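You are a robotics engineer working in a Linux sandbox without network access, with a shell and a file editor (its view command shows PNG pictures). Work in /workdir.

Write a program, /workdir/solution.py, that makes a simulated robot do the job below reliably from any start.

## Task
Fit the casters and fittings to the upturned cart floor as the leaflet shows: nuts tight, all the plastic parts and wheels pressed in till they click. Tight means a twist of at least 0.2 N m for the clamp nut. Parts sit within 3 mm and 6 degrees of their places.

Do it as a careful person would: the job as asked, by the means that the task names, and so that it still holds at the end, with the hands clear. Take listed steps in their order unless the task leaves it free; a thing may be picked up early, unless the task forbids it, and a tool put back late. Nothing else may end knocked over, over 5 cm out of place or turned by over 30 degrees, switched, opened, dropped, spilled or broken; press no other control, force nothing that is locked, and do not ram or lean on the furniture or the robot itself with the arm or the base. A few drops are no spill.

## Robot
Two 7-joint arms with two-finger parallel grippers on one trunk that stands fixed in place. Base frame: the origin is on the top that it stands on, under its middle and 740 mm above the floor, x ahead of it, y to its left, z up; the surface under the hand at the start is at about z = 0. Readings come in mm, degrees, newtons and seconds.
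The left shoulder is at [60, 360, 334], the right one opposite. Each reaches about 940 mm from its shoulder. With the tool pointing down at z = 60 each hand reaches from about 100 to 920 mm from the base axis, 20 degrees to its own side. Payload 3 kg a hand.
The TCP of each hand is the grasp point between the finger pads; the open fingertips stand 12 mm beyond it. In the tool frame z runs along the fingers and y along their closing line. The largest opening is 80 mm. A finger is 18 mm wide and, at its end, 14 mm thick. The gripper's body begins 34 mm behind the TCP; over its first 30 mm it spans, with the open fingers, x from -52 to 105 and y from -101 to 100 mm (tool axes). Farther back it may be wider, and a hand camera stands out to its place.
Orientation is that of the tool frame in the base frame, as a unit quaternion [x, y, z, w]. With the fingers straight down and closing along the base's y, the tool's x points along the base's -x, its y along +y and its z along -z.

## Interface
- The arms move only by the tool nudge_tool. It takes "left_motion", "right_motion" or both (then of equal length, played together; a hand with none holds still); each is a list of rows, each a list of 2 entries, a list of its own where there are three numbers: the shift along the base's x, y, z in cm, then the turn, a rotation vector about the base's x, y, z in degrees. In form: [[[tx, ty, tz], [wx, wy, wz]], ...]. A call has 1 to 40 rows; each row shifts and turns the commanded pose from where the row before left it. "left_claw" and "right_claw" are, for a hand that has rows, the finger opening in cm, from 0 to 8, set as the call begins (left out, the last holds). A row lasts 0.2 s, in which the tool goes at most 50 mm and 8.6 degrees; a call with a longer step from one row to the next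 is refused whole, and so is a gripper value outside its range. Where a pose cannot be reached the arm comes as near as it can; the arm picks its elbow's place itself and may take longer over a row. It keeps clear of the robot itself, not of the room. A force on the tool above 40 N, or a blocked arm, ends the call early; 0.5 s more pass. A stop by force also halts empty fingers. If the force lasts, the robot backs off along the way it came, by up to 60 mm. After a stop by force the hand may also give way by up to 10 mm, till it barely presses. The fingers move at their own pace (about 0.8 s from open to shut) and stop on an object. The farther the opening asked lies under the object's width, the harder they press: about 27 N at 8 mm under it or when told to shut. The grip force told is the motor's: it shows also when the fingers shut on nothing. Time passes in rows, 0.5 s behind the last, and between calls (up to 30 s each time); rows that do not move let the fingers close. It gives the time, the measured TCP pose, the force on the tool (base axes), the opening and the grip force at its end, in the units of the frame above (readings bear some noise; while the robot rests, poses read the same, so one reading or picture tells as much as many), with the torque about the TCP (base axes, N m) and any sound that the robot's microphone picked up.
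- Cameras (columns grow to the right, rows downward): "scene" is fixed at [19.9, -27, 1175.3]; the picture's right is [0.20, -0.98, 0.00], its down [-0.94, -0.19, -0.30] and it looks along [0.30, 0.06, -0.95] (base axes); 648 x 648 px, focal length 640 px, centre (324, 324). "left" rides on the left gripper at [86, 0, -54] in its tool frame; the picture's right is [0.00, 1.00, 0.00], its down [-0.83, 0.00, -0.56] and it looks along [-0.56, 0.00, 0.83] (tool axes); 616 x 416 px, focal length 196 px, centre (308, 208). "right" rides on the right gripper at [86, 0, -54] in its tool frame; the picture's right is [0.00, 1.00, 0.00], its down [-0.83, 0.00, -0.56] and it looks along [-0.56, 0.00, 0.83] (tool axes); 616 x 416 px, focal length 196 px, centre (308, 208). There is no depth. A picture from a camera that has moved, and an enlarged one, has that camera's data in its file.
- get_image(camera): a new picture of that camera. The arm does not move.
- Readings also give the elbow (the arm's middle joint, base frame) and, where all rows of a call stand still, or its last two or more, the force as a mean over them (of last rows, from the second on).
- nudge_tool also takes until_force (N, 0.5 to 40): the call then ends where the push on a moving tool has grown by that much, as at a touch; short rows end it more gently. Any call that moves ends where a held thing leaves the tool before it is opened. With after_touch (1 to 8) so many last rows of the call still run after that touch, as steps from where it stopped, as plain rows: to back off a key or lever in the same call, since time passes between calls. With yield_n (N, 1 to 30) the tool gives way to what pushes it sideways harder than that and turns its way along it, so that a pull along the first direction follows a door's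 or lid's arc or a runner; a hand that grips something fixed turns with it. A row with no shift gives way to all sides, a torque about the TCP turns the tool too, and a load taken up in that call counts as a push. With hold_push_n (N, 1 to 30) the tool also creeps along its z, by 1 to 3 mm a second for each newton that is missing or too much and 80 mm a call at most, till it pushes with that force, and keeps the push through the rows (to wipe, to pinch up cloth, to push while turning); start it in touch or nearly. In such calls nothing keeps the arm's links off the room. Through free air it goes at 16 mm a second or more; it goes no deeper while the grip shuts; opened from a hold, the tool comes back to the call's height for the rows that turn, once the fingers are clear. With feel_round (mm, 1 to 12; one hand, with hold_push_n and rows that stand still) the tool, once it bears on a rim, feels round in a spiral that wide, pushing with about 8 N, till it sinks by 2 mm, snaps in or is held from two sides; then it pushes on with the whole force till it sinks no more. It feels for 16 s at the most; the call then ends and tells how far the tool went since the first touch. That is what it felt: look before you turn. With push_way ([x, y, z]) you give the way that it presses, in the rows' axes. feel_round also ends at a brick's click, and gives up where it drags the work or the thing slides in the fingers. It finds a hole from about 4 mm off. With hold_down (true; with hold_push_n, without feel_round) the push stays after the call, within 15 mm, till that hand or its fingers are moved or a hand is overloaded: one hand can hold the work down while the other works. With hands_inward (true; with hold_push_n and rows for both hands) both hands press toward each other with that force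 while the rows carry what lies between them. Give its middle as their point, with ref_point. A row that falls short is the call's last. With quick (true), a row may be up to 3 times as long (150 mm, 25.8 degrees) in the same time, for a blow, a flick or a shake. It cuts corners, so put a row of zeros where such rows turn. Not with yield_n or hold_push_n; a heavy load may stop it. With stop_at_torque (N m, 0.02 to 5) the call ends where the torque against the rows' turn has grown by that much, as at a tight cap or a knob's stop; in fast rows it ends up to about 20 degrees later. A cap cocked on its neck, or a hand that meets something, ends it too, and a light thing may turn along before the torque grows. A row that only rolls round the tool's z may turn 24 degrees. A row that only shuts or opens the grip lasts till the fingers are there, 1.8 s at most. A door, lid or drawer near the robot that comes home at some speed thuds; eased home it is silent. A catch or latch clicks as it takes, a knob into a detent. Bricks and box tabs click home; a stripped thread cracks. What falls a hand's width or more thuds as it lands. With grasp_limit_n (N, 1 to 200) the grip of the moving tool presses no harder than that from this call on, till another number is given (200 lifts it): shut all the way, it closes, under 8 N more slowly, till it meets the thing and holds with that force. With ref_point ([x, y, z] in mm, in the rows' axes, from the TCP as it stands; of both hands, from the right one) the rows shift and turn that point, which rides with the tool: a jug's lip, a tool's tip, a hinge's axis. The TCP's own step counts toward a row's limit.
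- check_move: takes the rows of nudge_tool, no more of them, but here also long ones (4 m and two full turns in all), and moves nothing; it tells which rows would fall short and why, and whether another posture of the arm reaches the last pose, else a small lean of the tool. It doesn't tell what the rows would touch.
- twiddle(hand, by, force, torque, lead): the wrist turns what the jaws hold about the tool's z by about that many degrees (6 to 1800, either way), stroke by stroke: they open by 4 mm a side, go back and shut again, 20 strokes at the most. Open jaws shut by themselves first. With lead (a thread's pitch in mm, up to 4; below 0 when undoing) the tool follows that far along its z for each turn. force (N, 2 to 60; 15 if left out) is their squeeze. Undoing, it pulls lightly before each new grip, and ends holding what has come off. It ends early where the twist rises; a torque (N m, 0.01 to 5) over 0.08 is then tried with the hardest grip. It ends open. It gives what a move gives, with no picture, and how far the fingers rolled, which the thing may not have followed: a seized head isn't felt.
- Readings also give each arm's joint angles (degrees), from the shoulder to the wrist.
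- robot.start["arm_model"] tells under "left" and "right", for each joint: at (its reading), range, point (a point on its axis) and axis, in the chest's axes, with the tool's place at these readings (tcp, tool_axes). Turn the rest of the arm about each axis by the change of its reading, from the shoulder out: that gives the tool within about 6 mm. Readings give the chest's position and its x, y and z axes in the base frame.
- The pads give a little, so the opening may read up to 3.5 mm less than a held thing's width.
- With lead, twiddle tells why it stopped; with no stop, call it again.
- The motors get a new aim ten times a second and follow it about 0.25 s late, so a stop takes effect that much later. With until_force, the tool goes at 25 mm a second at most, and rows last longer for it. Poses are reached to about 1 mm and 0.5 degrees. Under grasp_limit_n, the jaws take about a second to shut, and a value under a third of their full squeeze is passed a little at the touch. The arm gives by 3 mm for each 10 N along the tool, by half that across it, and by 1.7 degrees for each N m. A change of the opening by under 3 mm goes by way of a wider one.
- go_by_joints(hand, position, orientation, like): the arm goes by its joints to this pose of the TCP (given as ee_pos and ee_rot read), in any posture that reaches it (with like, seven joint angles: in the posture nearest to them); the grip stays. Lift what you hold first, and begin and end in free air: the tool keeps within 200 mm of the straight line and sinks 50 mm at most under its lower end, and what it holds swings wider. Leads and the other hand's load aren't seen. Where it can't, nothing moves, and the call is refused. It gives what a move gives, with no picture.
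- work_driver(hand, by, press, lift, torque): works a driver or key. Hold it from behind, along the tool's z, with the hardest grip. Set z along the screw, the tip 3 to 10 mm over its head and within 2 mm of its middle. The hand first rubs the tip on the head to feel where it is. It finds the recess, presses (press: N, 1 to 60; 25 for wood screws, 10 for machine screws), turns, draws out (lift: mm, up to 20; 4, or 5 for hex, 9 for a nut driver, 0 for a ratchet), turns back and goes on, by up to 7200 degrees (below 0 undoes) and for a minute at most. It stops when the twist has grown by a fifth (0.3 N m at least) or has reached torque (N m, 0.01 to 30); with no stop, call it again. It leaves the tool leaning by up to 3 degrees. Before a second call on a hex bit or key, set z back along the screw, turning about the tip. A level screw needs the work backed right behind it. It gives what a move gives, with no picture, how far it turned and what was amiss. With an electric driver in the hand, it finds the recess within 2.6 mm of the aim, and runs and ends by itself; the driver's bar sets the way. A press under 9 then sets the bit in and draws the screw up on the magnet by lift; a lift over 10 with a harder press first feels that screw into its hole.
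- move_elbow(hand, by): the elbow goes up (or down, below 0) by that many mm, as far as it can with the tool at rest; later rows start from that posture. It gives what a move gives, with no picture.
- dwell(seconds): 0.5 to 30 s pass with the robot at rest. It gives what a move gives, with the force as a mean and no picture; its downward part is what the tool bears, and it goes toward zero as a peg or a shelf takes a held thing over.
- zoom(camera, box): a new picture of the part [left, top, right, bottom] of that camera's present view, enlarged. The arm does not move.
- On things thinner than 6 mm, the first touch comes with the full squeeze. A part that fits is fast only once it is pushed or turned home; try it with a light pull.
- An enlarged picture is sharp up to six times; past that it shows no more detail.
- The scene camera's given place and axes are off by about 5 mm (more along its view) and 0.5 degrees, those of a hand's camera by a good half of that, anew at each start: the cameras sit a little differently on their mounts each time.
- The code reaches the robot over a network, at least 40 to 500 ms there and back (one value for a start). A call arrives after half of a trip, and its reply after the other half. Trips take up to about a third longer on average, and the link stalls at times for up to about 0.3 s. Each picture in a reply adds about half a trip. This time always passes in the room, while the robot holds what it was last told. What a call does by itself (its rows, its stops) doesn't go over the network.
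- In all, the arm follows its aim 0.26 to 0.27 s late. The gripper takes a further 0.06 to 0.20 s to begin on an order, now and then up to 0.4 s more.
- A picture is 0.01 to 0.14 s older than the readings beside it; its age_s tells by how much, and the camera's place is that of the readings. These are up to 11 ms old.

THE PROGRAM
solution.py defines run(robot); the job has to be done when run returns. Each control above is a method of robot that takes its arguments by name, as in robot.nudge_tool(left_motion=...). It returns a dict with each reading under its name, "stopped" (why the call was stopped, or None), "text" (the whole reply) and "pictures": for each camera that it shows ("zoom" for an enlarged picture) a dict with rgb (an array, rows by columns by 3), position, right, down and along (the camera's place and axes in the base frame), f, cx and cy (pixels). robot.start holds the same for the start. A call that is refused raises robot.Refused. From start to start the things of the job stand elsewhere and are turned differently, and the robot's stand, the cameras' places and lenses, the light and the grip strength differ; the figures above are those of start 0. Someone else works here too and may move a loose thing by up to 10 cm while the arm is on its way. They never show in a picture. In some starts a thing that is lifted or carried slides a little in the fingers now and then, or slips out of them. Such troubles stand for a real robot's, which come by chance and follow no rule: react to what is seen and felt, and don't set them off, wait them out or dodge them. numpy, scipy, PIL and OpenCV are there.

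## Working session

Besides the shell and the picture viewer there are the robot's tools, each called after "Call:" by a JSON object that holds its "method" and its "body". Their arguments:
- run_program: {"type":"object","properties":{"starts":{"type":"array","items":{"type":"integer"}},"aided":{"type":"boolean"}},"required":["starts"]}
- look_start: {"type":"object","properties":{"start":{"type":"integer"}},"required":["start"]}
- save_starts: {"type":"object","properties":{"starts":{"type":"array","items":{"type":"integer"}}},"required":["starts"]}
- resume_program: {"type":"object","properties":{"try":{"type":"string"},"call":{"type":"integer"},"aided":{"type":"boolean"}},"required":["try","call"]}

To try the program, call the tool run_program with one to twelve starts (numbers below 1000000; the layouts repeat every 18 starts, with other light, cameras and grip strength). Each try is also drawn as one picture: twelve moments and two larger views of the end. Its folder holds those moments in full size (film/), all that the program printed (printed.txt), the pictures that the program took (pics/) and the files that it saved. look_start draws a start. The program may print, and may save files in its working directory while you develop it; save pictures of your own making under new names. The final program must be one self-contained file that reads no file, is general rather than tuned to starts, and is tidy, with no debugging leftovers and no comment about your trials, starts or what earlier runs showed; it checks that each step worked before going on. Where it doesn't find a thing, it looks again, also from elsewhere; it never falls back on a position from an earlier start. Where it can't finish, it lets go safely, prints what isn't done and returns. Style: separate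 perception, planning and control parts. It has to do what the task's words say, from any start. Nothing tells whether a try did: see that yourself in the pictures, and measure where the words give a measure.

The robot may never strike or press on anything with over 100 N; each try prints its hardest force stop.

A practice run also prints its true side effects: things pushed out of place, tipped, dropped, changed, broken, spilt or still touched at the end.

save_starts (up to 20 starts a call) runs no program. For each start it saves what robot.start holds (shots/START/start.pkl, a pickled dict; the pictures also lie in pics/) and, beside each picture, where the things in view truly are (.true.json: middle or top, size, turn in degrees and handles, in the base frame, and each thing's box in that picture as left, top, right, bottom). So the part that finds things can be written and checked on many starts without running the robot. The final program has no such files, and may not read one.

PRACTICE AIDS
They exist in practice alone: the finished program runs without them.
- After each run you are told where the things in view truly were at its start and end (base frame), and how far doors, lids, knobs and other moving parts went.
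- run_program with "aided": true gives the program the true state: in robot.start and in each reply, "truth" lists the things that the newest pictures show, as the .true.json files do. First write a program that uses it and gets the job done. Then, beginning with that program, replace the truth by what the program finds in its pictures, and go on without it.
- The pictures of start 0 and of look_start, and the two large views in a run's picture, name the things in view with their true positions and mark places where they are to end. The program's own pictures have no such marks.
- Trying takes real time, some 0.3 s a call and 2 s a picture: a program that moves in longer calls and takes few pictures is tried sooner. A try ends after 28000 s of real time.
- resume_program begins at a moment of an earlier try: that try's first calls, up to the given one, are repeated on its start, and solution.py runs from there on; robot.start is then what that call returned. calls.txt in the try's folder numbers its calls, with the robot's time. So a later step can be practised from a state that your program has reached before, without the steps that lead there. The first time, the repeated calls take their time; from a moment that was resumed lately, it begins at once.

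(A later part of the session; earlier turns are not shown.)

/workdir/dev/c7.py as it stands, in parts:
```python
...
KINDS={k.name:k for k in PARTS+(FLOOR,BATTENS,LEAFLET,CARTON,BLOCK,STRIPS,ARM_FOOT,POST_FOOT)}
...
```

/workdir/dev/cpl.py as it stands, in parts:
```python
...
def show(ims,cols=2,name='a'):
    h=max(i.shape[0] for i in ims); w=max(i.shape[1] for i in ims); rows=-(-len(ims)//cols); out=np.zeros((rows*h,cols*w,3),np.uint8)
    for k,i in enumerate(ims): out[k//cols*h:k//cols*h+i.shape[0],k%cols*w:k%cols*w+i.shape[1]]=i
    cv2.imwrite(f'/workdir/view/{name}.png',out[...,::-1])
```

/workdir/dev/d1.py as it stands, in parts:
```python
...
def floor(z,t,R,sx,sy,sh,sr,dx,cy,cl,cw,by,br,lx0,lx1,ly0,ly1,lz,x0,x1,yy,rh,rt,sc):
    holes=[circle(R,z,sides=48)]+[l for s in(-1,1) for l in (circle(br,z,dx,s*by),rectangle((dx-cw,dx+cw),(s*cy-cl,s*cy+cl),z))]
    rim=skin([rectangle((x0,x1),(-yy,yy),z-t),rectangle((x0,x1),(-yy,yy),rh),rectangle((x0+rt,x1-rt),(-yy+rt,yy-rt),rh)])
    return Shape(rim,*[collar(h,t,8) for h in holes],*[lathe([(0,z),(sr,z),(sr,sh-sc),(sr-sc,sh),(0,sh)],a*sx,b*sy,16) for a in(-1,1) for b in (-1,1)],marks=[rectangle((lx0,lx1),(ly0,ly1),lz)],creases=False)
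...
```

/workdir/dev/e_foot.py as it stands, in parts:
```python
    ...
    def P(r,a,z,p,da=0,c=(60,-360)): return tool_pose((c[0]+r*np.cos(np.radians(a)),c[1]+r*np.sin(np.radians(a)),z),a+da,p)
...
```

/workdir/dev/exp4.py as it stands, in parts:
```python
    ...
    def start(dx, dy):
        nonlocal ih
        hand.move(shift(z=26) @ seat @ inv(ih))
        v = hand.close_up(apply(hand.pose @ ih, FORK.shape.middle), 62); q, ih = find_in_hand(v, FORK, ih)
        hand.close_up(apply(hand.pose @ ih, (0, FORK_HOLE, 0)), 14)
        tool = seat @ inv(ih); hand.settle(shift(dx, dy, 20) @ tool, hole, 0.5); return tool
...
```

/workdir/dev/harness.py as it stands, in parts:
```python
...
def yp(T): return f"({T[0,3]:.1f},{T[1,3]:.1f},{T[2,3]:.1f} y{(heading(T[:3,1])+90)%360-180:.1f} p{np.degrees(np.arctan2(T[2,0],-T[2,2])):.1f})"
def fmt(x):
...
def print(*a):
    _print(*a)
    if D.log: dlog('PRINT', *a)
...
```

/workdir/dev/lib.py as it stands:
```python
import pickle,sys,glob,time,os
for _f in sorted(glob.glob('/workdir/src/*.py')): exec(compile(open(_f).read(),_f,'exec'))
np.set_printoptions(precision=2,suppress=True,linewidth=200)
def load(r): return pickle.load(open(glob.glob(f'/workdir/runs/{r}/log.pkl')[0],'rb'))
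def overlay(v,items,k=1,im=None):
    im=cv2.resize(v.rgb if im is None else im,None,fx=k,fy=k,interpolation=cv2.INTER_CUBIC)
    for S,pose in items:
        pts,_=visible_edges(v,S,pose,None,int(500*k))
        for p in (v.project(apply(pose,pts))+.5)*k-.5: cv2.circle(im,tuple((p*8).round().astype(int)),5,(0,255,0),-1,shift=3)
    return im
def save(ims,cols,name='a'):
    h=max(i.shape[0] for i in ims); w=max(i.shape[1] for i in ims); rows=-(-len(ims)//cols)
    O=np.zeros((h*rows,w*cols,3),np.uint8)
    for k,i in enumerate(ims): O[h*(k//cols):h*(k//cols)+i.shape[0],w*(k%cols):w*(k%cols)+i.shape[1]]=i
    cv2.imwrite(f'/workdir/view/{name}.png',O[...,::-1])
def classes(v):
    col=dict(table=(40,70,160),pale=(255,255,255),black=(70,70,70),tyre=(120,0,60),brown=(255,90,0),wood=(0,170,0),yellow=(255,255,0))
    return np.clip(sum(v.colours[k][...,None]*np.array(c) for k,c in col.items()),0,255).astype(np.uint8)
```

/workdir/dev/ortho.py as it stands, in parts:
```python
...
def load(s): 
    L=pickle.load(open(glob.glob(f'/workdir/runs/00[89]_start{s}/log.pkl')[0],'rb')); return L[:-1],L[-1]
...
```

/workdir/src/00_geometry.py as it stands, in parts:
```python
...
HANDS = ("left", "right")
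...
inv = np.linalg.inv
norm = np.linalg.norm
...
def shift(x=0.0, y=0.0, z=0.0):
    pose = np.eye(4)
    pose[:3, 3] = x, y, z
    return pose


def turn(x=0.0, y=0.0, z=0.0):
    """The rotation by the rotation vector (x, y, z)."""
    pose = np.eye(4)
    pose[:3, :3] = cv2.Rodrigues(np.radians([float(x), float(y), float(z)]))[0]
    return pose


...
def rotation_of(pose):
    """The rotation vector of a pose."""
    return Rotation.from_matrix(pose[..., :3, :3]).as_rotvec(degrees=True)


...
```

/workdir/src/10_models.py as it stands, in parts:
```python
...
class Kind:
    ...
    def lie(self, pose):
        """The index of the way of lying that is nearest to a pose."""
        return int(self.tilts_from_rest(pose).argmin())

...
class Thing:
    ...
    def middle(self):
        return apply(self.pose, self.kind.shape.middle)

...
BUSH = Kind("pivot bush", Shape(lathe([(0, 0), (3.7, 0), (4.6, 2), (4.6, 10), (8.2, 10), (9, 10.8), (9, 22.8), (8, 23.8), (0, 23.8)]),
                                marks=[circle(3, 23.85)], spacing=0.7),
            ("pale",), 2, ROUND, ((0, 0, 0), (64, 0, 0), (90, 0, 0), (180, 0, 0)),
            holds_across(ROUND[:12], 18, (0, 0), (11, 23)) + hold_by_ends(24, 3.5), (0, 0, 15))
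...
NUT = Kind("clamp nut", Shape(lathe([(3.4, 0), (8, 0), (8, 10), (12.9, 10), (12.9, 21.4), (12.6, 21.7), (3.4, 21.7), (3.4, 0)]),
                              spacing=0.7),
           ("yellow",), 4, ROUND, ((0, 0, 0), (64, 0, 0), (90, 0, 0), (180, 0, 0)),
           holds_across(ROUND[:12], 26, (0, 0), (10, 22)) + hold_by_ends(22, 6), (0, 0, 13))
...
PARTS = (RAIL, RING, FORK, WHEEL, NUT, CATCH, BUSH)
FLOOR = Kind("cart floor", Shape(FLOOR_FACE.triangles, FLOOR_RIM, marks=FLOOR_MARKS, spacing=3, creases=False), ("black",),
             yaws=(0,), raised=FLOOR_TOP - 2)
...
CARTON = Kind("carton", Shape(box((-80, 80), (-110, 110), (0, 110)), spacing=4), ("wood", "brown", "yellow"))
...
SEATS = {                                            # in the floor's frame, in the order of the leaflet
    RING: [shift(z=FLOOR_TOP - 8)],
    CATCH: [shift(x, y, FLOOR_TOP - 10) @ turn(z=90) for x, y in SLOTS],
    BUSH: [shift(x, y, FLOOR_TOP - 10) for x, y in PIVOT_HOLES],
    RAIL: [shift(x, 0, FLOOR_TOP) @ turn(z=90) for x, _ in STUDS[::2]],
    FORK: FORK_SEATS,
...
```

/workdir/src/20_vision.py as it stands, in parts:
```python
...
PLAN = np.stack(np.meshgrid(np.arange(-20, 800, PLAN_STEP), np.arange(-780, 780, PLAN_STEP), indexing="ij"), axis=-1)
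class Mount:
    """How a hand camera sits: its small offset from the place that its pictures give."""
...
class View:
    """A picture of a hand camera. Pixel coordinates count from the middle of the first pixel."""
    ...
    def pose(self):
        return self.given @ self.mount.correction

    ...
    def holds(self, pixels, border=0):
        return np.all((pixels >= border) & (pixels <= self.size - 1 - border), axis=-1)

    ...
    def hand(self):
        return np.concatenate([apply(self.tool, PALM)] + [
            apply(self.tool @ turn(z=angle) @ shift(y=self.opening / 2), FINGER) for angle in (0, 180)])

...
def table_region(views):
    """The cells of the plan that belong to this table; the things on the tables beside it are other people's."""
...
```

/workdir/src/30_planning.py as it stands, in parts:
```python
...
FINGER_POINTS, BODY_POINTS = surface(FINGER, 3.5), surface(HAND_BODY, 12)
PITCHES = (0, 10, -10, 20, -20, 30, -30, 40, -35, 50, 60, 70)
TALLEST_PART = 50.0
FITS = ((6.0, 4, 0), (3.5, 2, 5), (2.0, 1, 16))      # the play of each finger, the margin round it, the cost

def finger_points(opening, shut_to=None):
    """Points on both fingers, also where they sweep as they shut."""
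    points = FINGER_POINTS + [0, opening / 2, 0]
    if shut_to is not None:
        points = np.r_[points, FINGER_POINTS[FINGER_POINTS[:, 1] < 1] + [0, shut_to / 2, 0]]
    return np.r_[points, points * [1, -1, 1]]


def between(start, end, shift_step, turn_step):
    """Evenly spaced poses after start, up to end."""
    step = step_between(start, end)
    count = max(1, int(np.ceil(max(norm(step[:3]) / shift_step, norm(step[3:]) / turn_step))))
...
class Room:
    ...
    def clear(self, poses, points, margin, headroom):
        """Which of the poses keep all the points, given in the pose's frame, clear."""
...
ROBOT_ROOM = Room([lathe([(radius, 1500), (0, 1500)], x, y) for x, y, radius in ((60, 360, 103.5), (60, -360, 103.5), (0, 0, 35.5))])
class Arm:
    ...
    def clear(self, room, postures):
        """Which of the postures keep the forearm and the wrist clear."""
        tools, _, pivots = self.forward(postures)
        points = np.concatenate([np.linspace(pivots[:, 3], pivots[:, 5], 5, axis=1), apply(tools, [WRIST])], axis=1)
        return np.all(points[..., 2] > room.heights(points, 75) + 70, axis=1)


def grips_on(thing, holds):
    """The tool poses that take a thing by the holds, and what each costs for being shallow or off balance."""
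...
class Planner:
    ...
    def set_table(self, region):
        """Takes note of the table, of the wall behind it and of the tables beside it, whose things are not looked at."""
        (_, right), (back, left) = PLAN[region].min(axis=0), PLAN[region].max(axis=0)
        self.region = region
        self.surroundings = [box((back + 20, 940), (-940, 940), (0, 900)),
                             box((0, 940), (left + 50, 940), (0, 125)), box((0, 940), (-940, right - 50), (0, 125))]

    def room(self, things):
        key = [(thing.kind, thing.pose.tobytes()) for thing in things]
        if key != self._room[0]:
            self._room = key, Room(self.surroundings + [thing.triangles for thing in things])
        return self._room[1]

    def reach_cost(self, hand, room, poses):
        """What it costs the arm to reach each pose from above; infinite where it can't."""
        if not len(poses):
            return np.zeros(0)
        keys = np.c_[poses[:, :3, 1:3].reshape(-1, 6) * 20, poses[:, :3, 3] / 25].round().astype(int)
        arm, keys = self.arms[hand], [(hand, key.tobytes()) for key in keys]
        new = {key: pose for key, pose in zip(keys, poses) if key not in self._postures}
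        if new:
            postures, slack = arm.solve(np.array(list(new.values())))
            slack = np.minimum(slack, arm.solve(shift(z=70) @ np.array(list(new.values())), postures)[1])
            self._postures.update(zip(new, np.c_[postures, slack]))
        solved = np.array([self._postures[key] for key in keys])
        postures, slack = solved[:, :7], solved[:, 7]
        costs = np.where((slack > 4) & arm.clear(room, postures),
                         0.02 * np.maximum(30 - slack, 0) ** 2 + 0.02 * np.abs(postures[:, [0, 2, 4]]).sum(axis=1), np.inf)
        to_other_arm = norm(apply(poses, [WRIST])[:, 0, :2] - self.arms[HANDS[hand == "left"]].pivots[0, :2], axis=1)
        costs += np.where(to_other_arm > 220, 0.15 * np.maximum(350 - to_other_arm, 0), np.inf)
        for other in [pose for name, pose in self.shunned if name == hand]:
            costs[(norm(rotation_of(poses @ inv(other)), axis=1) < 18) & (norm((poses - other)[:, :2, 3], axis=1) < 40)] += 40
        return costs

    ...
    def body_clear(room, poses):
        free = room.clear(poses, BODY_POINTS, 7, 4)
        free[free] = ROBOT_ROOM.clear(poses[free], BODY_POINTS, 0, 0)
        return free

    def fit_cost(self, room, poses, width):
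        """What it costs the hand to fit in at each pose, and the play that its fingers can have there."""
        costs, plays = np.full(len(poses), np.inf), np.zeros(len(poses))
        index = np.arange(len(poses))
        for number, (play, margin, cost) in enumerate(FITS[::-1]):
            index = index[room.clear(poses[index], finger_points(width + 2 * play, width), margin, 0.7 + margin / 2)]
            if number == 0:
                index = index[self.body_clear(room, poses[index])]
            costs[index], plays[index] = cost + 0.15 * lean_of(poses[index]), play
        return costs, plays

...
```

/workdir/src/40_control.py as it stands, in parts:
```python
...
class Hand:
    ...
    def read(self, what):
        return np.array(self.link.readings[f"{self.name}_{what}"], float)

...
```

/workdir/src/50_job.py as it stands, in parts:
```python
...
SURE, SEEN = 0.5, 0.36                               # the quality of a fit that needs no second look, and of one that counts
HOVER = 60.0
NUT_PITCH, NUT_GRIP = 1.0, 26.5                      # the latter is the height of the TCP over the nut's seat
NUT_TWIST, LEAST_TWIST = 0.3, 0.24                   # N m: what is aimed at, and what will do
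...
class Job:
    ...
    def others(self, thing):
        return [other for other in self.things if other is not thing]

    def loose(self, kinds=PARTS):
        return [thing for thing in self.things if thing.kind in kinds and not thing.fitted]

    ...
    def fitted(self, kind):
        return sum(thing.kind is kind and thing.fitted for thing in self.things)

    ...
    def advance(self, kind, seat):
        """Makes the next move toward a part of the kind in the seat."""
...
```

```bash
cd /workdir; cp -r src src_bak_0545; python - <<'E'
import re
p='src/30_planning.py'; s=open(p).read()
s=s.replace('''TALLEST_PART = 50.0
''','''TALLEST_PART, HOVER = 50.0, 60.0
''')
s=s.replace('''            costs[(norm(rotation_of(poses @ inv(other)), axis=1) < 18) & (norm((poses - other)[:, :2, 3], axis=1) < 40)] += 40
''','''            angles, distances = norm(rotation_of(poses @ inv(other)), axis=1), norm((poses - other)[:, :2, 3], axis=1)
            costs[(angles < 18) & (distances < 40)] += 30
            costs[(angles < 4) & (distances < 2)] = np.inf
''')
s=s.replace('''        free = room.clear(poses, BODY_POINTS, 7, 4)
        free[free] = ROBOT_ROOM.clear(poses[free], BODY_POINTS, 0, 0)
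        return free
''','''        """Which of the poses keep the hand clear of the room and of the robot, with room to travel above them."""
        free = room.clear(poses, BODY_POINTS, 7, 4)
        free[free] = ROBOT_ROOM.clear(poses[free], BODY_POINTS, 0, 0)
        free[free] = room.clear(shift(z=HOVER + 10) @ poses[free], OPEN_HAND_POINTS, 14, 10)
        return free
''')
s=s.replace('''            if number == 0:
                index = index[self.body_clear(room, poses[index])]
''','''            if number == 0:
                index = index[ROBOT_ROOM.clear(poses[index], finger_points(width + 2 * play), 1, 0)]
                index = index[self.body_clear(room, poses[index])]
''')
s=s.replace('''    return np.r_[points, points * [1, -1, 1]]

''','''    return np.r_[points, points * [1, -1, 1]]


OPEN_HAND_POINTS = np.r_[BODY_POINTS, finger_points(80)[::4]]

''',1)
open(p,'w').write(s)
p='src/50_job.py'; s=open(p).read()
s=s.replace("HOVER = 60.0\n","")
open(p,'w').write(s)
E
cat dev/c9.py; ls runs/037_start1/cp* runs/037_start5/cp* runs/037_start3/cp* | xargs -n1 basename | tr '\n' ' '; ./S 037_start1 | tail -22 | head -8;  ./S 037_start5 | grep -n "nut" | head
```

```text
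exec(open('dev/c7.py').read().split("if __name__")[0]); cv2.setNumThreads(1)
def yp(T):
    p=np.degrees(np.arctan2(T[2,0],-T[2,2])); return f"{p:.0f}"
for s in map(int,sys.argv[1:]):
    L=load(f'00[89]_start{s}'); V=[View(p,Mount(),80) for p in L[:-1]]
    known=[Thing(KINDS[a],b) for a,b in pickle.load(open(f'dev/stock{s}.pkl','rb'))]; F=[t for t in known if t.kind is FLOOR][0].pose
    P=Planner(pickle.load(open(f'shots/{s}/start.pkl','rb'))); P.region=table_region(V); t0=time.time(); out=[]
    oth=lambda th:[k for k in known if k is not th]
    def do(th,pl,tag):
        a=th.pose@pl.grip; b=pl.target@pl.grip; l0=th.kind.lie(th.pose); th.pose=pl.target; l=th.kind.lie(th.pose)
        if l: th.pose=min((shift(*th.middle[:2])@turn(z=y)@th.kind.rests[l]@k for y in range(0,360,5) for k in th.kind.likes),key=lambda p:np.abs(p-pl.target)[:3,:3].sum())
        out.append(f"[{tag} {th.kind.name.split()[-1]} {pl.cost:.0f} L{l0}>{l} {yp(a)}>{yp(b)} w{pl.width} o{len(pl.way_out)}]")
    for th in known:
        if th.kind in PARTS and norm((th.middle-F[:3,3])[:2])<46:
            pl=P.move_aside(th,oth(th),None,None)
            if pl: do(th,pl,'hole')
            else: out.append('[hole stuck]'); th.pose=shift(300,900)
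    for kind,seats in SEATS.items():
        for seat in seats:
            T=[(shift(z=d)@F@seat@like,d*.8) for like in kind.likes for d in {RAIL:(0,4,8,12),BUSH:(3,5)}.get(kind,(0,))]; G=Goal(np.array([t[0] for t in T]),np.array([t[1] for t in T]),2 if kind is NUT else 56,True)
            for attempt in range(6):
                loose=[k for k in known if k.kind is kind and not k.fitted]
                th=min([(P.transfer(th,oth(th),G),th) for th in loose],key=lambda p:p[0].cost if p[0] else 999)[1]
                pl,final=P.next_move(th,oth(th),G)
                if pl and final:
                    a=th.pose@pl.grip; b=pl.target@pl.grip
                    if pl.cost>38 or pl.way_out: out.append(f"{kind.name.split()[-1]} {pl.cost:.0f} L{kind.lie(th.pose)} {yp(a)}>{yp(b)} w{pl.width} p{pl.play:.0f} o{len(pl.way_out)}")
                    th.pose=F@seat; th.fitted=True; break
                if pl: do(th,pl,'stop'); continue
                b=P.blockers(th,oth(th),G); pl=b and P.move_aside(b[0],oth(b[0]),th.middle,None)
                if pl: do(b[0],pl,'block'); continue
                out.append(f'FAIL {kind.name}@{th.middle[:2].round()}L{kind.lie(th.pose)}'); th.pose=F@seat; th.fitted=True; break
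    print(s,' '.join(out),f'{time.time()-t0:.0f}s',flush=True)
cp111.pkl cp138.pkl cp171.pkl cp204.pkl cp210.pkl cp228.pkl cp249.pkl cp252.pkl cp253.pkl cp254.pkl cp255.pkl cp256.pkl cp257.pkl cp258.pkl cp259.pkl cp260.pkl cp261.pkl cp262.pkl cp263.pkl cp264.pkl cp265.pkl cp266.pkl cp267.pkl cp268.pkl cp55.pkl cp83.pkl cp1046.pkl cp1056.pkl cp1057.pkl cp1067.pkl cp107.pkl cp1076.pkl cp1077.pkl cp1134.pkl cp1135.pkl cp1161.pkl cp1189.pkl cp1214.pkl cp1236.pkl cp126.pkl cp135.pkl cp169.pkl cp202.pkl cp230.pkl cp273.pkl cp306.pkl cp314.pkl cp350.pkl cp388.pkl cp423.pkl cp454.pkl cp485.pkl cp514.pkl cp543.pkl cp544.pkl cp55.pkl cp584.pkl cp600.pkl cp627.pkl cp656.pkl cp689.pkl cp725.pkl cp757.pkl cp77.pkl cp788.pkl cp804.pkl cp832.pkl cp917.pkl cp987.pkl cp113.pkl cp142.pkl cp181.pkl cp216.pkl cp253.pkl cp283.pkl cp315.pkl cp355.pkl cp396.pkl cp427.pkl cp445.pkl cp464.pkl cp499.pkl cp50.pkl cp535.pkl cp575.pkl cp622.pkl cp672.pkl cp733.pkl cp745.pkl cp746.pkl cp747.pkl cp748.pkl cp749.pkl cp750.pkl cp751.pkl cp752.pkl cp753.pkl cp754.pkl cp755.pkl cp756.pkl cp757.pkl cp758.pkl cp759.pkl cp760.pkl cp761.pkl cp762.pkl cp763.pkl cp764.pkl cp765.pkl cp766.pkl cp767.pkl cp79.pkl [228 t412] > set_aside bush@[ 167 -346 11]L0,<left c45 w18 p6.0,6 o0
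[240 t441] ! set_aside TROUBLE the fingers met something on the way down to the bush
[249 t450] = find_parts bush 1 [[0.86,bush@[ 168 -346 11]L0],[0.15,bush@[ 62 -279 9. ]L2]]
[249 t450] > set_aside bush@[ 168 -346 11]L0,<right c81 w18 p6.0,6 o0
[252 t466] > set_aside bush@[ 168 -346 11]L0,<right c118 w18 p6.0,6 o0
[253 t466] > set_aside bush@[ 168 -346 11]L0,<right c158 w18 p6.0,6 o0
[254 t466] > set_aside bush@[ 168 -346 11]L0,<right c198 w18 p6.0,6 o0
[255 t466] > set_aside bush@[ 168 -346 11]L0,<right c238 w18 p6.0,6 o0
6:[50 t79] = find_parts nut 4 [[0.73,nut@[ 455 -447 10]L0],[0.65,nut@[ 152 -431 10]L0],[0.65,nut@[163 71 10]L0],[0.64,nut@[ 176 -128 10]L0
26:[733 t1644] > set_aside nut@[ 152 -431 10]L0,<right c43 w26 p6.0,6 o0
27:[745 t1672] > set_aside nut@[ 152 -431 10]L0,<right c80 w26 p6.0,6 o0
28:[746 t1672] > set_aside nut@[ 152 -431 10]L0,<right c120 w26 p6.0,6 o0
29:[747 t1672] > set_aside nut@[ 152 -431 10]L0,<right c160 w26 p6.0,6 o0
30:[748 t1672] > set_aside nut@[ 152 -431 10]L0,<right c200 w26 p6.0,6 o0
31:[749 t1672] > set_aside nut@[ 152 -431 10]L0,<right c240 w26 p6.0,6 o0
32:[750 t1672] > set_aside nut@[ 152 -431 10]L0,<right c280 w26 p6.0,6 o0
33:[751 t1672] > set_aside nut@[ 152 -431 10]L0,<right c320 w26 p6.0,6 o0
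34:[752 t1672] > set_aside nut@[ 152 -431 10]L0,<right c360 w26 p6.0,6 o0
```

```bash
cd /workdir/dev; export OMP_NUM_THREADS=1 OPENBLAS_NUM_THREADS=1; head -20 c7.py; cat ortho.py | head -20; cat > plan.py <<'E'
# whole-job planning test with the real Job.advance; parts teleport
from cpl import *
import os,time
cv2.setNumThreads(1)
Job.advance.__globals__['checkpoint']=lambda j:None
Job.advance.__globals__['dlog']=lambda *a:None
def layout(s):
    if not os.path.exists(f'region{s}.npy'):
        L=pickle.load(open(glob.glob(f'/workdir/runs/00[89]_start{s}/log.pkl')[0],'rb'))
        np.save(f'region{s}.npy',table_region([View(p,Mount(),80) for p in L[:-1]]))
    job=Job(types.SimpleNamespace(start=pickle.load(open(f'/workdir/shots/{s}/start.pkl','rb'))))
    job.things=[Thing(KINDS[a],b) for a,b in pickle.load(open(f'stock{s}.pkl','rb'))]
    job.floor=[t for t in job.things if t.kind is FLOOR][0].pose; job.planner.set_table(np.load(f'region{s}.npy')); job.active='right'
    return job
def pp(T): return f"{np.degrees(np.arctan2(T[2,0],-T[2,2])):.0f}"
def play(job,out):
    def note(tag,th,pl):
        out.append(f"[{tag} {th.kind.name.split()[-1]}@{th.middle[0]:.0f},{th.middle[1]:.0f} {pl.hand[0]}{pl.cost:.0f} L{th.kind.lie(th.pose)} {pp(th.pose@pl.grip)}>{pp(pl.target@pl.grip)} w{pl.width:.0f}"+(f" p{pl.play:.0f}" if pl.play<6 else '')+(' o' if pl.way_out else '')+(' any' if pl.anyhow else '')+']'); job.active=pl.hand
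    def fit(th,pl,seat):
        if pl.cost>42 or pl.way_out: note('fit',th,pl)
        th.pose=seat; th.fitted=True; job.active=pl.hand
    def aside(th,pl):
        note('set',th,pl); th.pose=pl.target; l=th.kind.lie(th.pose)
        if l: th.pose=min((shift(*th.middle[:2])@turn(z=y)@th.kind.rests[l]@k for y in range(0,360,5) for k in th.kind.likes),key=lambda p:np.abs(p-pl.target)[:3,:3].sum())
    job.fit,job.set_aside=fit,aside
    for kind,seats in SEATS.items():
        for seat in seats[job.fitted(kind):]:
            n=job.fitted(kind)
            for _ in range(7):
                try: job.advance(kind,job.floor@seat)
                except Trouble as e: break
                if job.fitted(kind)>n: break
            if job.fitted(kind)==n:
                th=job.loose([kind])[0]; out.append(f'FAIL {fmt(th)}'); th.pose=job.floor@seat; th.fitted=True
if __name__=='__main__':
    for s in map(int,sys.argv[1:]):
        t0=time.time(); out=[]; play(layout(s),out); print(s,' '.join(out),f'{time.time()-t0:.0f}s',flush=True)
E
(timeout 560 python plan.py 1 3 6 > p1.txt 2>&1 &  timeout 560 python plan.py 5 8 > p2.txt 2>&1; wait); cat p1.txt p2.txt
```

```text
exec(open('dev/lib.py').read())
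KINDS={k.name:k for k in PARTS+(FLOOR,BATTENS,LEAFLET,CARTON,BLOCK,STRIPS,ARM_FOOT,POST_FOOT)}
def crop(s,pt,n=1,r=45,k=300):
    L=load(f'00[89]_start{s}'); M={h:Mount() for h in HANDS}; V=[View(p,M[p['cam']],80) for p in L[:-1]]
    st=[Thing(KINDS[a],b) for a,b in pickle.load(open(f'dev/stock{s}.pkl','rb'))]
    out=[]
    for v in Search(V,NUT,[]).best_views(np.array(pt,float),n):
        c=v.project(np.array(pt,float)); h=r*v.scale(np.array(pt,float)); z=k/(2*h)
        A=np.array([[z,0,k/2-z*c[0]],[0,z,k/2-z*c[1]]]); im=cv2.warpAffine(v.rgb,A,(k,k),flags=cv2.INTER_CUBIC)
        for t in st:
            if t.kind in PARTS:
                for p in v.project(apply(t.pose,visible_edges(v,t.kind.shape,t.pose,None,60)[0])): cv2.circle(im,tuple((A@np.r_[p,1]).astype(int)),1,(0,255,0),-1)
        cv2.putText(im,str(s),(3,14),0,.5,(255,0,0),1); out.append(im)
    return out
if __name__=='__main__':
    save(crop(2,[660,610,20],2,110)+crop(3,[470,-290,20],1,80)+crop(7,[470,-290,20],1,80)+crop(8,[272,-296,10])+crop(14,[298,-215,10])+crop(15,[266,-481,10])+crop(1,[499,-359,10]),4)
import pickle,glob,sys,numpy as np,cv2
def load(s): 
    L=pickle.load(open(glob.glob(f'/workdir/runs/00[89]_start{s}/log.pkl')[0],'rb')); return L[:-1],L[-1]
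def ortho(L,res=1.0,z=0):
    xs=np.arange(800,-20,-res); ys=np.arange(760,-760,-res); X,Y=np.meshgrid(xs,ys,indexing='ij'); P=np.stack([X,Y,0*X+z],-1)
    best=np.full(X.shape,1e9); out=np.zeros(X.shape+(3,),np.uint8)
    for p in L:
        q=(P-p['position'])@np.array([p['right'],p['down'],p['along']]).T
        u=p['cx']+p['f']*q[...,0]/q[...,2]-.5; v=p['cy']+p['f']*q[...,1]/q[...,2]-.5
        ok=(q[...,2]>0)&(u>0)&(u<615)&(v>0)&(v<355)&~((v>255)&(abs(abs(u-308)-140)<75))
        d=np.hypot(X-p['position'][0],Y-p['position'][1]); m=ok&(d<best); best[m]=d[m]
        out[m]=cv2.remap(p['rgb'],u.astype('f4'),v.astype('f4'),cv2.INTER_CUBIC)[m]
    return out
if __name__=='__main__':
    S=[int(a) for a in sys.argv[1:]]; ims=[]
    for s in S:
        L,T=load(s); o=ortho(L,1.6); cv2.putText(o,str(s),(10,30),0,1,(255,0,0),2); ims.append(o)
    cv2.imwrite('/workdir/view/a.png',np.vstack([np.hstack(ims[i:i+2]) for i in range(0,len(ims),2)])[...,::-1])
Traceback (most recent call last):
  File "/workdir/dev/plan.py", line 37, in <module>
    t0=time.time(); out=[]; play(layout(s),out); print(s,' '.join(out),f'{time.time()-t0:.0f}s',flush=True)
                                                 ~~~~~^^^^^^^^^^^^^^^^^^^^^^^^^^^^^^^^^^^^^^^^^^^^^^^^^^^^^
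TypeError: print() got an unexpected keyword argument 'flush'
Traceback (most recent call last):
  File "/workdir/dev/plan.py", line 37, in <module>
    t0=time.time(); out=[]; play(layout(s),out); print(s,' '.join(out),f'{time.time()-t0:.0f}s',flush=True)
                                                 ~~~~~^^^^^^^^^^^^^^^^^^^^^^^^^^^^^^^^^^^^^^^^^^^^^^^^^^^^^
TypeError: print() got an unexpected keyword argument 'flush'
```

```bash
cd /workdir/dev; export OMP_NUM_THREADS=1 OPENBLAS_NUM_THREADS=1; sed -i "s/,flush=True)/); sys.stdout.flush()/; s/job.active='right'/job.active='right'\n    if job.missing(STUDS_AND_LABEL): job.things.append(Thing(STUDS_AND_LABEL,job.floor))/" plan.py
(timeout 560 python plan.py 1 3 6 > p1.txt 2>&1 &  timeout 560 python plan.py 5 8 > p2.txt 2>&1; wait); cat p1.txt p2.txt
```

```text
1 FAIL pivot bush@[ 165.  -347.3   11.9]L0 [set wheel@170,-268 l45 L0 50>50 w50] 92s
3 [set catch@656,-198 r1 L0 0>0 w16] [set bush@188,-212 l40 L2 30>0 w24] [set bush@462,-138 l3 L2 0>0 w18] [set bush@462,-136 l33 L2 -30>60 w18 p4] [set fork@182,362 r59 L0 50>50 w33] [fit wheel@200,-352 r44 L0 50>50 w50] 147s
6 [set catch@374,-118 r4 L0 0>0 w16] 70s
5 [fit fork@303,218 r17 L0 0>0 w30 o] FAIL clamp nut@[ 151.6 -432.    10.9]L0 123s
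8 [set catch@233,-520 r34 L0 50>50 w16] [set wheel@329,-324 r14 L0 60>0 w21] [set catch@281,-295 r35 L2 -35>55 w38 p4] [set bush@179,-317 r32 L0 50>50 w18] [set fork@130,225 r57 L0 50>50 w33] 174s
```

```bash
cd /workdir/dev; export OMP_NUM_THREADS=1 OPENBLAS_NUM_THREADS=1; cat > t31.py <<'E'
from plan import *
for run,n,kind,at in (('037_start5',745,NUT,(152,-431)),('037_start1',249,BUSH,(168,-346))):
    job=cp(run,n); P=job.planner
    t=min(job.loose([kind]),key=lambda t:norm(t.middle[:2]-at)); oth=job.others(t); room=P.room(oth); print(fmt(t), 'r',norm(t.middle[:2]-(60,-360)))
    print(' near',[fmt(o) for o in oth if o.kind in PARTS and norm(o.middle-t.middle)<150])
    w=kind.holds[0].width; picks,costs=grips_on(t,[h for h in kind.holds if h.width==w])
    a=room.clear(picks,finger_points(w+4,w),1,1.2); b=ROBOT_ROOM.clear(picks,finger_points(w+4),1,0); c=room.clear(picks,BODY_POINTS,7,4); d=ROBOT_ROOM.clear(picks,BODY_POINTS,0,0); e=room.clear(shift(z=70)@picks,OPEN_HAND_POINTS,14,10)
    print(len(picks),a.sum(),b.sum(),c.sum(),d.sum(),e.sum())
    for i in np.flatnonzero(a&c&d): print('  ',yp(picks[i]),f'r{norm(picks[i,:2,3]-(60,-360)):.1f} c{costs[i]:.0f}',b[i],e[i],[P.reach_cost(h,room,picks[i:i+1]).round() for h in HANDS])
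E
python t31.py; cd ..; ./L 037_start5 733 746 | cut -c1-330; W=400 ./L 037_start5 745 748 | grep check
```

```text
clamp nut@[ 152.8 -431.9   10.8]L0 r 117.41100211684248
 near []
12770 8152 792 850 127 1073
   (159.5,-432.0,29.1 y-0.0 p60.0) r122.8 c8 False True [array([inf]), array([12.])]
   (158.2,-432.0,28.4 y-0.0 p60.0) r121.8 c8 False True [array([inf]), array([12.])]
   (156.9,-432.0,27.6 y-0.0 p60.0) r120.7 c8 False False [array([inf]), array([12.])]
   (155.6,-431.9,26.9 y-0.0 p60.0) r119.7 c8 False False [array([inf]), array([12.])]
   (156.9,-439.1,27.7 y120.0 p-35.0) r125.0 c13 True True [array([inf]), array([inf])]
   (158.5,-441.9,25.4 y120.0 p-35.0) r128.1 c15 True True [array([inf]), array([inf])]
   (158.1,-441.2,24.2 y120.0 p-35.0) r127.3 c9 True True [array([inf]), array([inf])]
   (157.7,-440.4,23.0 y120.0 p-35.0) r126.5 c7 True True [array([inf]), array([inf])]
   (157.2,-439.7,21.7 y120.0 p-35.0) r125.7 c5 True True [array([inf]), array([inf])]
   (156.8,-438.9,20.5 y120.0 p-35.0) r124.9 c3 True True [array([inf]), array([inf])]
   (160.4,-439.6,26.6 y135.0 p-30.0) r128.1 c14 True True [array([inf]), array([inf])]
   (159.9,-439.0,25.3 y135.0 p-30.0) r127.3 c11 True True [array([inf]), array([inf])]
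   (156.3,-435.4,30.0 y135.0 p-35.0) r122.3 c12 True True [array([inf]), array([inf])]
   (158.6,-437.8,27.7 y135.0 p-35.0) r125.6 c13 True True [array([inf]), array([inf])]
   (160.9,-440.1,25.4 y135.0 p-35.0) r128.8 c15 True True [array([inf]), array([inf])]
   (155.7,-434.8,28.8 y135.0 p-35.0) r121.5 c7 True True [array([inf]), array([inf])]
   (158.0,-437.1,26.5 y135.0 p-35.0) r124.7 c7 True True [array([inf]), array([inf])]
   (160.3,-439.5,24.2 y135.0 p-35.0) r128.0 c9 True True [array([inf]), array([inf])]
   (157.4,-436.5,25.3 y135.0 p-35.0) r123.9 c5 True True [array([inf]), array([inf])]
   (159.7,-438.9,23.0 y135.0 p-35.0) r127.1 c7 True True [array([inf]), array([inf])]
   (156.8,-435.9,24.0 y135.0 p-35.0) r123.0 c3 True True [array([inf]), array([inf])]
   (159.1,-438.2,21.7 y135.0 p-35.0) r126.3 c5 True True [array([inf]), array([inf])]
   (156.2,-435.3,22.8 y135.0 p-35.0) r122.1 c1 True True [array([inf]), array([inf])]
   (158.5,-437.6,20.5 y135.0 p-35.0) r125.4 c3 True True [array([inf]), array([inf])]
   (155.5,-434.7,21.6 y135.0 p-35.0) r121.3 c0 True True [array([inf]), array([inf])]
   (162.1,-437.3,26.6 y150.0 p-30.0) r128.1 c14 True True [array([inf]), array([inf])]
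   (161.5,-437.0,25.3 y150.0 p-30.0) r127.3 c11 True True [array([inf]), array([inf])]
   (160.8,-436.6,24.0 y150.0 p-30.0) r126.6 c7 True True [array([inf]), array([inf])]
   (157.1,-434.4,30.0 y150.0 p-35.0) r122.3 c12 True True [array([inf]), array([inf])]
   (159.9,-436.1,27.7 y150.0 p-35.0) r125.6 c13 True True [array([inf]), array([inf])]
   (162.7,-437.7,25.4 y150.0 p-35.0) r128.8 c15 True True [array([inf]), array([inf])]
   (156.3,-434.0,28.8 y150.0 p-35.0) r121.4 c7 True True [array([inf]), array([inf])]
   (159.1,-435.6,26.5 y150.0 p-35.0) r124.7 c7 True True [array([inf]), array([inf])]
   (162.0,-437.3,24.2 y150.0 p-35.0) r127.9 c9 True True [array([inf]), array([inf])]
   (158.4,-435.2,25.3 y150.0 p-35.0) r123.8 c5 True True [array([inf]), array([inf])]
   (161.2,-436.8,23.0 y150.0 p-35.0) r127.1 c7 True True [array([inf]), array([inf])]
   (157.7,-434.8,24.0 y150.0 p-35.0) r123.0 c3 True True [array([inf]), array([inf])]
   (160.5,-436.4,21.7 y150.0 p-35.0) r126.2 c5 True True [array([inf]), array([inf])]
   (156.9,-434.3,22.8 y150.0 p-35.0) r122.1 c1 True True [array([inf]), array([inf])]
   (159.7,-436.0,20.5 y150.0 p-35.0) r125.4 c3 True True [array([inf]), array([inf])]
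   (156.2,-433.9,21.6 y150.0 p-35.0) r121.3 c0 True True [array([inf]), array([inf])]
   (163.9,-434.9,25.4 y165.0 p-35.0) r128.1 c15 True True [array([inf]), array([inf])]
   (163.0,-434.7,24.2 y165.0 p-35.0) r127.3 c9 True True [array([inf]), array([inf])]
   (162.2,-434.5,23.0 y165.0 p-35.0) r126.5 c7 True True [array([inf]), array([inf])]
   (161.4,-434.3,21.7 y165.0 p-35.0) r125.7 c5 True True [array([inf]), array([inf])]
   (159.3,-433.7,29.1 y-15.0 p60.0) r123.7 c8 False True [array([inf]), array([10.])]
   (158.0,-433.4,28.4 y-15.0 p60.0) r122.4 c8 False True [array([inf]), array([10.])]
   (156.8,-433.0,27.6 y-15.0 p60.0) r121.2 c8 False True [array([inf]), array([10.])]
   (155.5,-432.7,26.9 y-15.0 p60.0) r120.0 c8 False True [array([inf]), array([10.])]
pivot bush@[ 168.1 -346.6   11.9]L0 r 108.9325746811137
 near ['wheel@[ 175.8 -269.7   24.9]L0']
12769 6289 42 260 36 834
   (174.6,-348.3,30.1 y-14.8 p60.0) r115.2 c8 False True [array([inf]), array([11.])]
[733 t1644] l 3 [ 0. 0. 45.] {uf: 12} (349.8,101.1,93.8 y93.2 p0.0) F [0.0, -0.2, -0.8] M [0.0, -0.02, 0.01] w 38.4 
[733 t1644] CP clamp nut [352. -8.99 21.5 ]
[733 t1644] > set_aside clamp nut@[ 152.2 -431.9 10.8]L0,<right c43 w26 p6.0,6.0 o0 to(357.8,356.2,28.4 y-45.0 p60.0)>
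[735 t1657] l 1 [ 0. 0. 21.2] (350.0,100.6,115.6 y93.2 p0.0) F [-0.6, 0.6, -0.5] M [-0.02, -0.03, 0.0] w 38.4 
[736 t1666] l 40 [-30.64 512.89 186.9 ] {claw: 8.0} (318.4,615.7,301.3 y3.0 p6.6) F [-0.4, -0.3, 0.3] M [0.01, 0.01, 0.01] w 79.7 
[737 t1668] l 8 [-29.36 86.51 37.5 ] {claw: 8.0} (289.3,700.3,339.4 y55.0 p-0.2) F [0.1, 0.6, 0.8] M [-0.01, -0.03, -0.02] w 79.7 
[740 t1668] check right right hand would fall short: row 25 (row 25: the arm would meet the robots body; short by 4.0 mm and 1.0 degrees; no clear posture reaches the last pose from here; it
[742 t1672] r 12 [-133.87 264.82 -249.82] {claw: 8.0} (159.1,-434.3,88.6 y-15.0 p59.6) F [0.3, 0.1, 1.2] M [0.01, 0.02, 0.01] w 79.4 
[743 t1672] r 1 [0. 0. 0.] (158.9,-434.2,88.5 y-15.3 p59.4) F [-0.2, -0.1, 0.2] M [0.01, 0.01, -0.03] w 79.4 
[744 t1672] = near clamp nut q0.78 clamp nut@[ 152.8 -431.9 10.8]L0 was [ 152.2 -431.9 10.8]
[745 t1672] check right right hand would fall short: row 2 (row 2: the arm would meet the robots body; short by 58.0 mm and 1.0 degrees; no clear posture reaches the last pose from here; it 
[745 t1672] CP clamp nut [352. -8.99 21.5 ]
[745 t1672] > set_aside clamp nut@[ 152.8 -431.9 10.8]L0,<right c80 w26 p6.0,6.0 o0 to(357.8,356.2,28.4 y-45.0 p60.0)>
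[746 t1672] check right right hand would fall short: row 1 (row 1: the arm would meet the robots body; short by 57.0 mm and 0.0 degrees; no clear posture reaches the last pose from here; it 
[746 t1672] CP clamp nut [352. -8.99 21.5 ]
[746 t1672] > set_aside clamp nut@[ 152.8 -431.9 10.8]L0,<right c120 w26 p6.0,6.0 o0 to(357.8,356.2,28.4 y-45.0 p60.0)>
[745 t1672] check right right hand would fall short: row 2 (row 2: the arm would meet the robots body; short by 58.0 mm and 1.0 degrees; no clear posture reaches the last pose from here; it does with the tool turned by [8.0, 9.0, -9.0] degrees about the base axes)
[746 t1672] check right right hand would fall short: row 1 (row 1: the arm would meet the robots body; short by 57.0 mm and 0.0 degrees; no clear posture reaches the last pose from here; it does with the tool turned by [8.0, 9.0, -9.0] degrees about the base axes)
[747 t1672] check right right hand would fall short: row 1 (row 1: the arm would meet the robots body; short by 57.0 mm and 0.0 degrees; no clear posture reaches the last pose from here; it does with the tool turned by [8.0, 9.0, -9.0] degrees about the base axes)
[748 t1672] check right right hand would fall short: row 1 (row 1: the arm would meet the robots body; short by 57.0 mm and 0.0 degrees; no clear posture reaches the last pose from here; it does with the tool turned by [8.0, 9.0, -9.0] degrees about the base axes)
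```

```bash
cd /workdir/dev; export OMP_NUM_THREADS=1 OPENBLAS_NUM_THREADS=1; cat > t32.py <<'E'
from plan import *
ims=[]
for run,n,kind,at in (('037_start5',745,NUT,(152,-431)),('037_start1',249,BUSH,(168,-346))):
    job=cp(run,n); P=job.planner; room=P.room(job.things)
    h=room._maps[0][150:750,200:950]; im=cv2.applyColorMap((np.sqrt(np.clip(h,0,200)/200)*255).astype(np.uint8),cv2.COLORMAP_JET)[::-1,::-1,::-1]
    ims.append(np.ascontiguousarray(im)); print([fmt(t) for t in job.things if t.kind is CARTON], PLAN[P.region].min(axis=0))
ims.append(vw('037_start5',744).rgb); ims.append(vw('037_start1',234).rgb if os.path.exists(rd('037_start1')+'/v234.pkl') else ims[-1])
show(ims)
E
python t32.py; ls ../runs/037_start1/v2*
```

```text
['carton@[719.  485.3  55. ]L0'] [  36. -536.]
['carton@[717.6 534.7  55. ]L0'] [  34. -486.]
../runs/037_start1/v200.pkl
../runs/037_start1/v204.pkl
../runs/037_start1/v210.pkl
../runs/037_start1/v216.pkl
../runs/037_start1/v224.pkl
../runs/037_start1/v228.pkl
../runs/037_start1/v23.pkl
../runs/037_start1/v237.pkl
../runs/037_start1/v245.pkl
../runs/037_start1/v249.pkl
../runs/037_start1/v27.pkl
```

View /workdir/view/a.png

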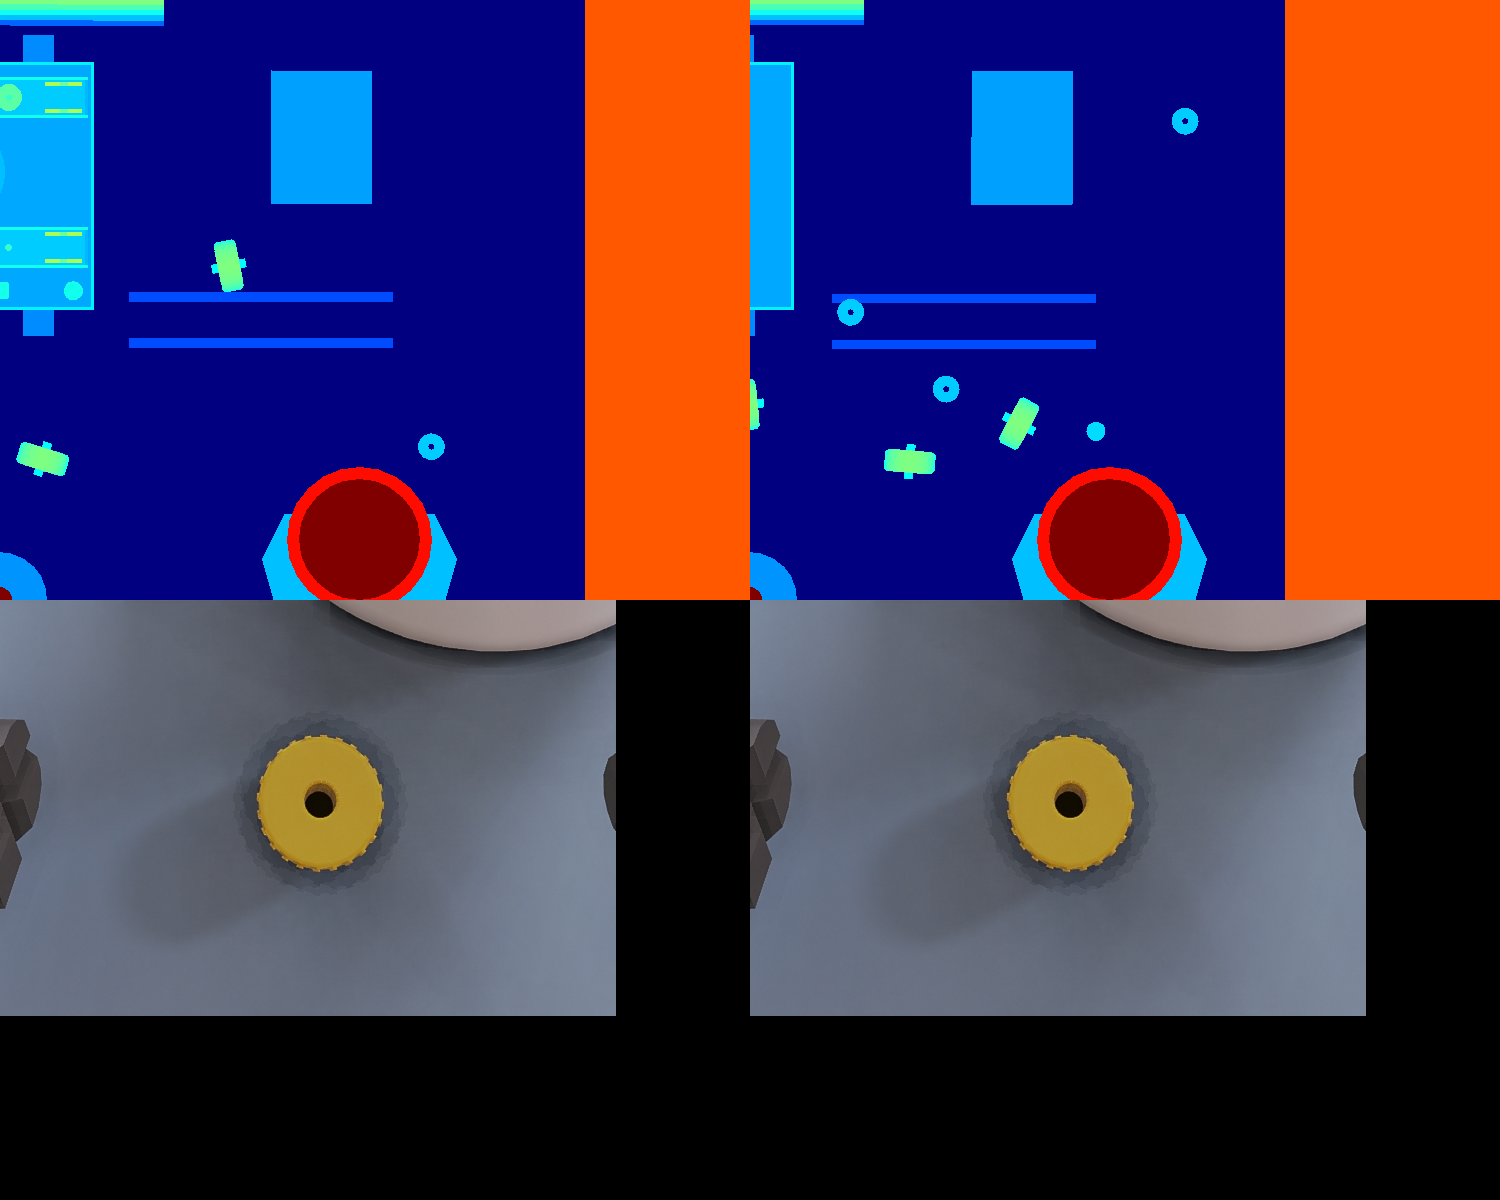

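```bash
cd /workdir; python - <<'E'
import cv2,numpy as np,glob
ims=[cv2.imread(glob.glob(f'shots/{s}/pics/*scene.png')[0]) for s in (5,1,4,10,13,16)]
cv2.imwrite('view/a.png',np.vstack([np.hstack([cv2.resize(i,(486,486)) for i in ims[k:k+3]]) for k in (0,3)]))
E
ls runs/037_start5/ | grep -v pkl; ls runs/037_start5/film
```

```text
calls.txt
film
film.png
log.txt
pics
printed.txt
solution.py
00_0s.png
01_57s.png
02_123s.png
03_210s.png
04_292s.png
05_448s.png
06_629s.png
07_922s.png
08_1139s.png
09_1454s.png
10_1750s.png
11_2094s.png
```

View /workdir/view/a.png

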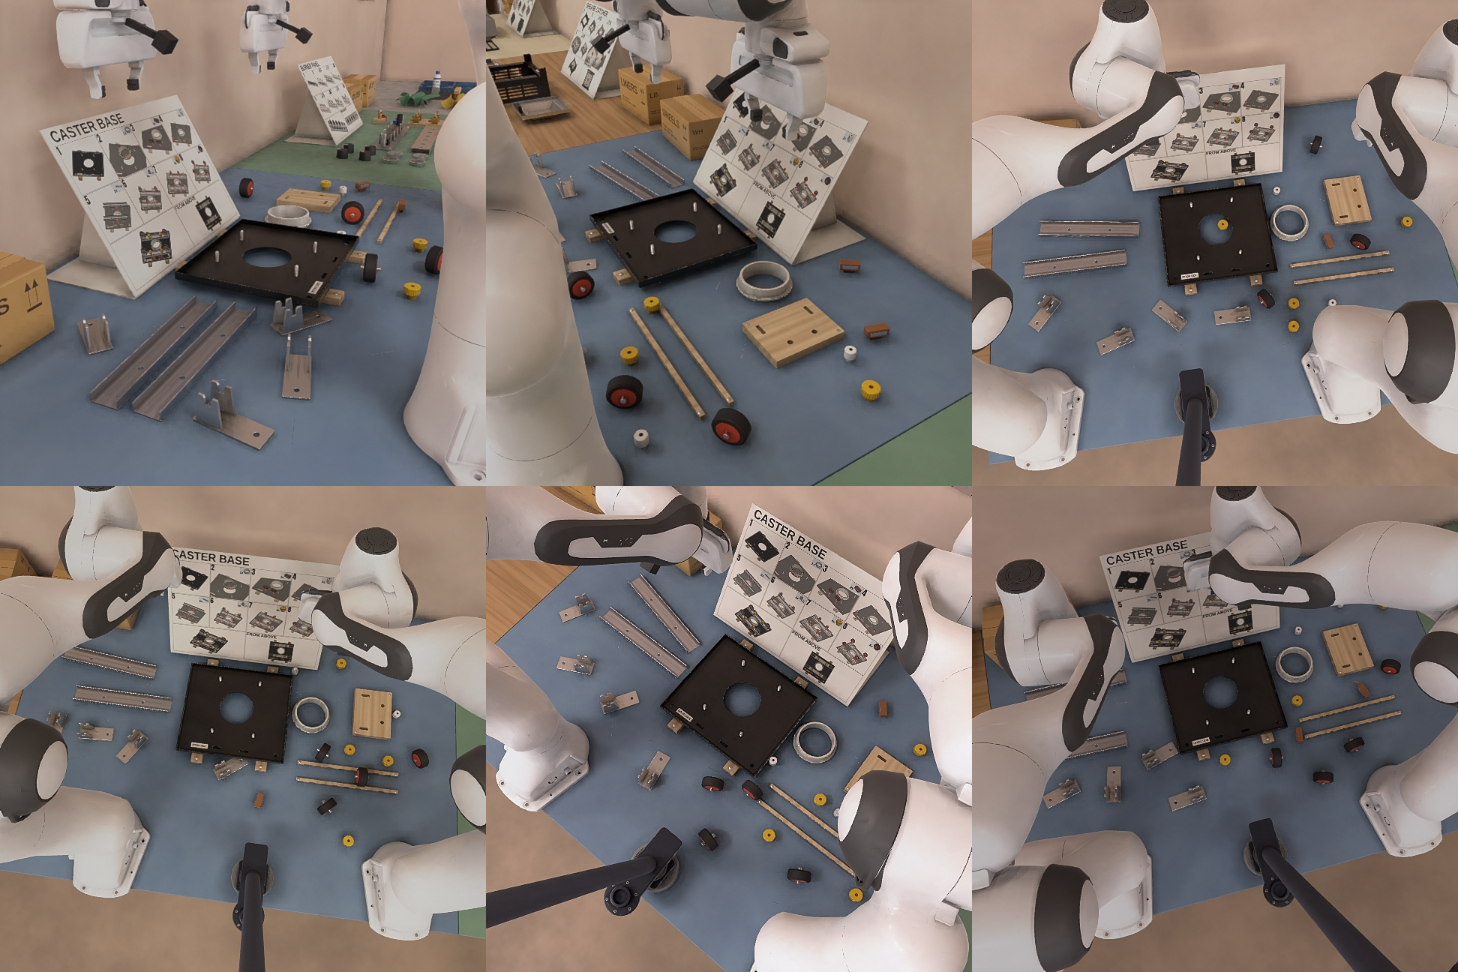

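```bash
cd /workdir/dev; python - <<'E'
import pickle,glob,numpy as np,cv2
from ortho import load
def ortho(L,res=2.4):
    xs=np.arange(800,-20,-res); ys=np.arange(950,-950,-res); X,Y=np.meshgrid(xs,ys,indexing='ij'); P=np.stack([X,Y,0*X],-1)
    best=np.full(X.shape,1e9); out=np.zeros(X.shape+(3,),np.uint8)
    for p in L:
        q=(P-p['position'])@np.array([p['right'],p['down'],p['along']]).T
        u=p['cx']+p['f']*q[...,0]/q[...,2]-.5; v=p['cy']+p['f']*q[...,1]/q[...,2]-.5
        ok=(q[...,2]>0)&(u>0)&(u<615)&(v>0)&(v<355)&~((v>255)&(abs(abs(u-308)-140)<75))
        d=np.hypot(X-p['position'][0],Y-p['position'][1]); m=ok&(d<best); best[m]=d[m]
        out[m]=cv2.remap(p['rgb'],u.astype('f4'),v.astype('f4'),cv2.INTER_CUBIC)[m]
    return out
ims=[]
for s in (5,1,13,16,2,7):
    o=ortho(load(s)[0]); cv2.putText(o,str(s),(10,30),0,1,(255,0,0),2); ims.append(o)
cv2.imwrite('/workdir/view/a.png',np.vstack([np.hstack(ims[i:i+2]) for i in range(0,len(ims),2)])[...,::-1])
E
```

```text
(no output)
```

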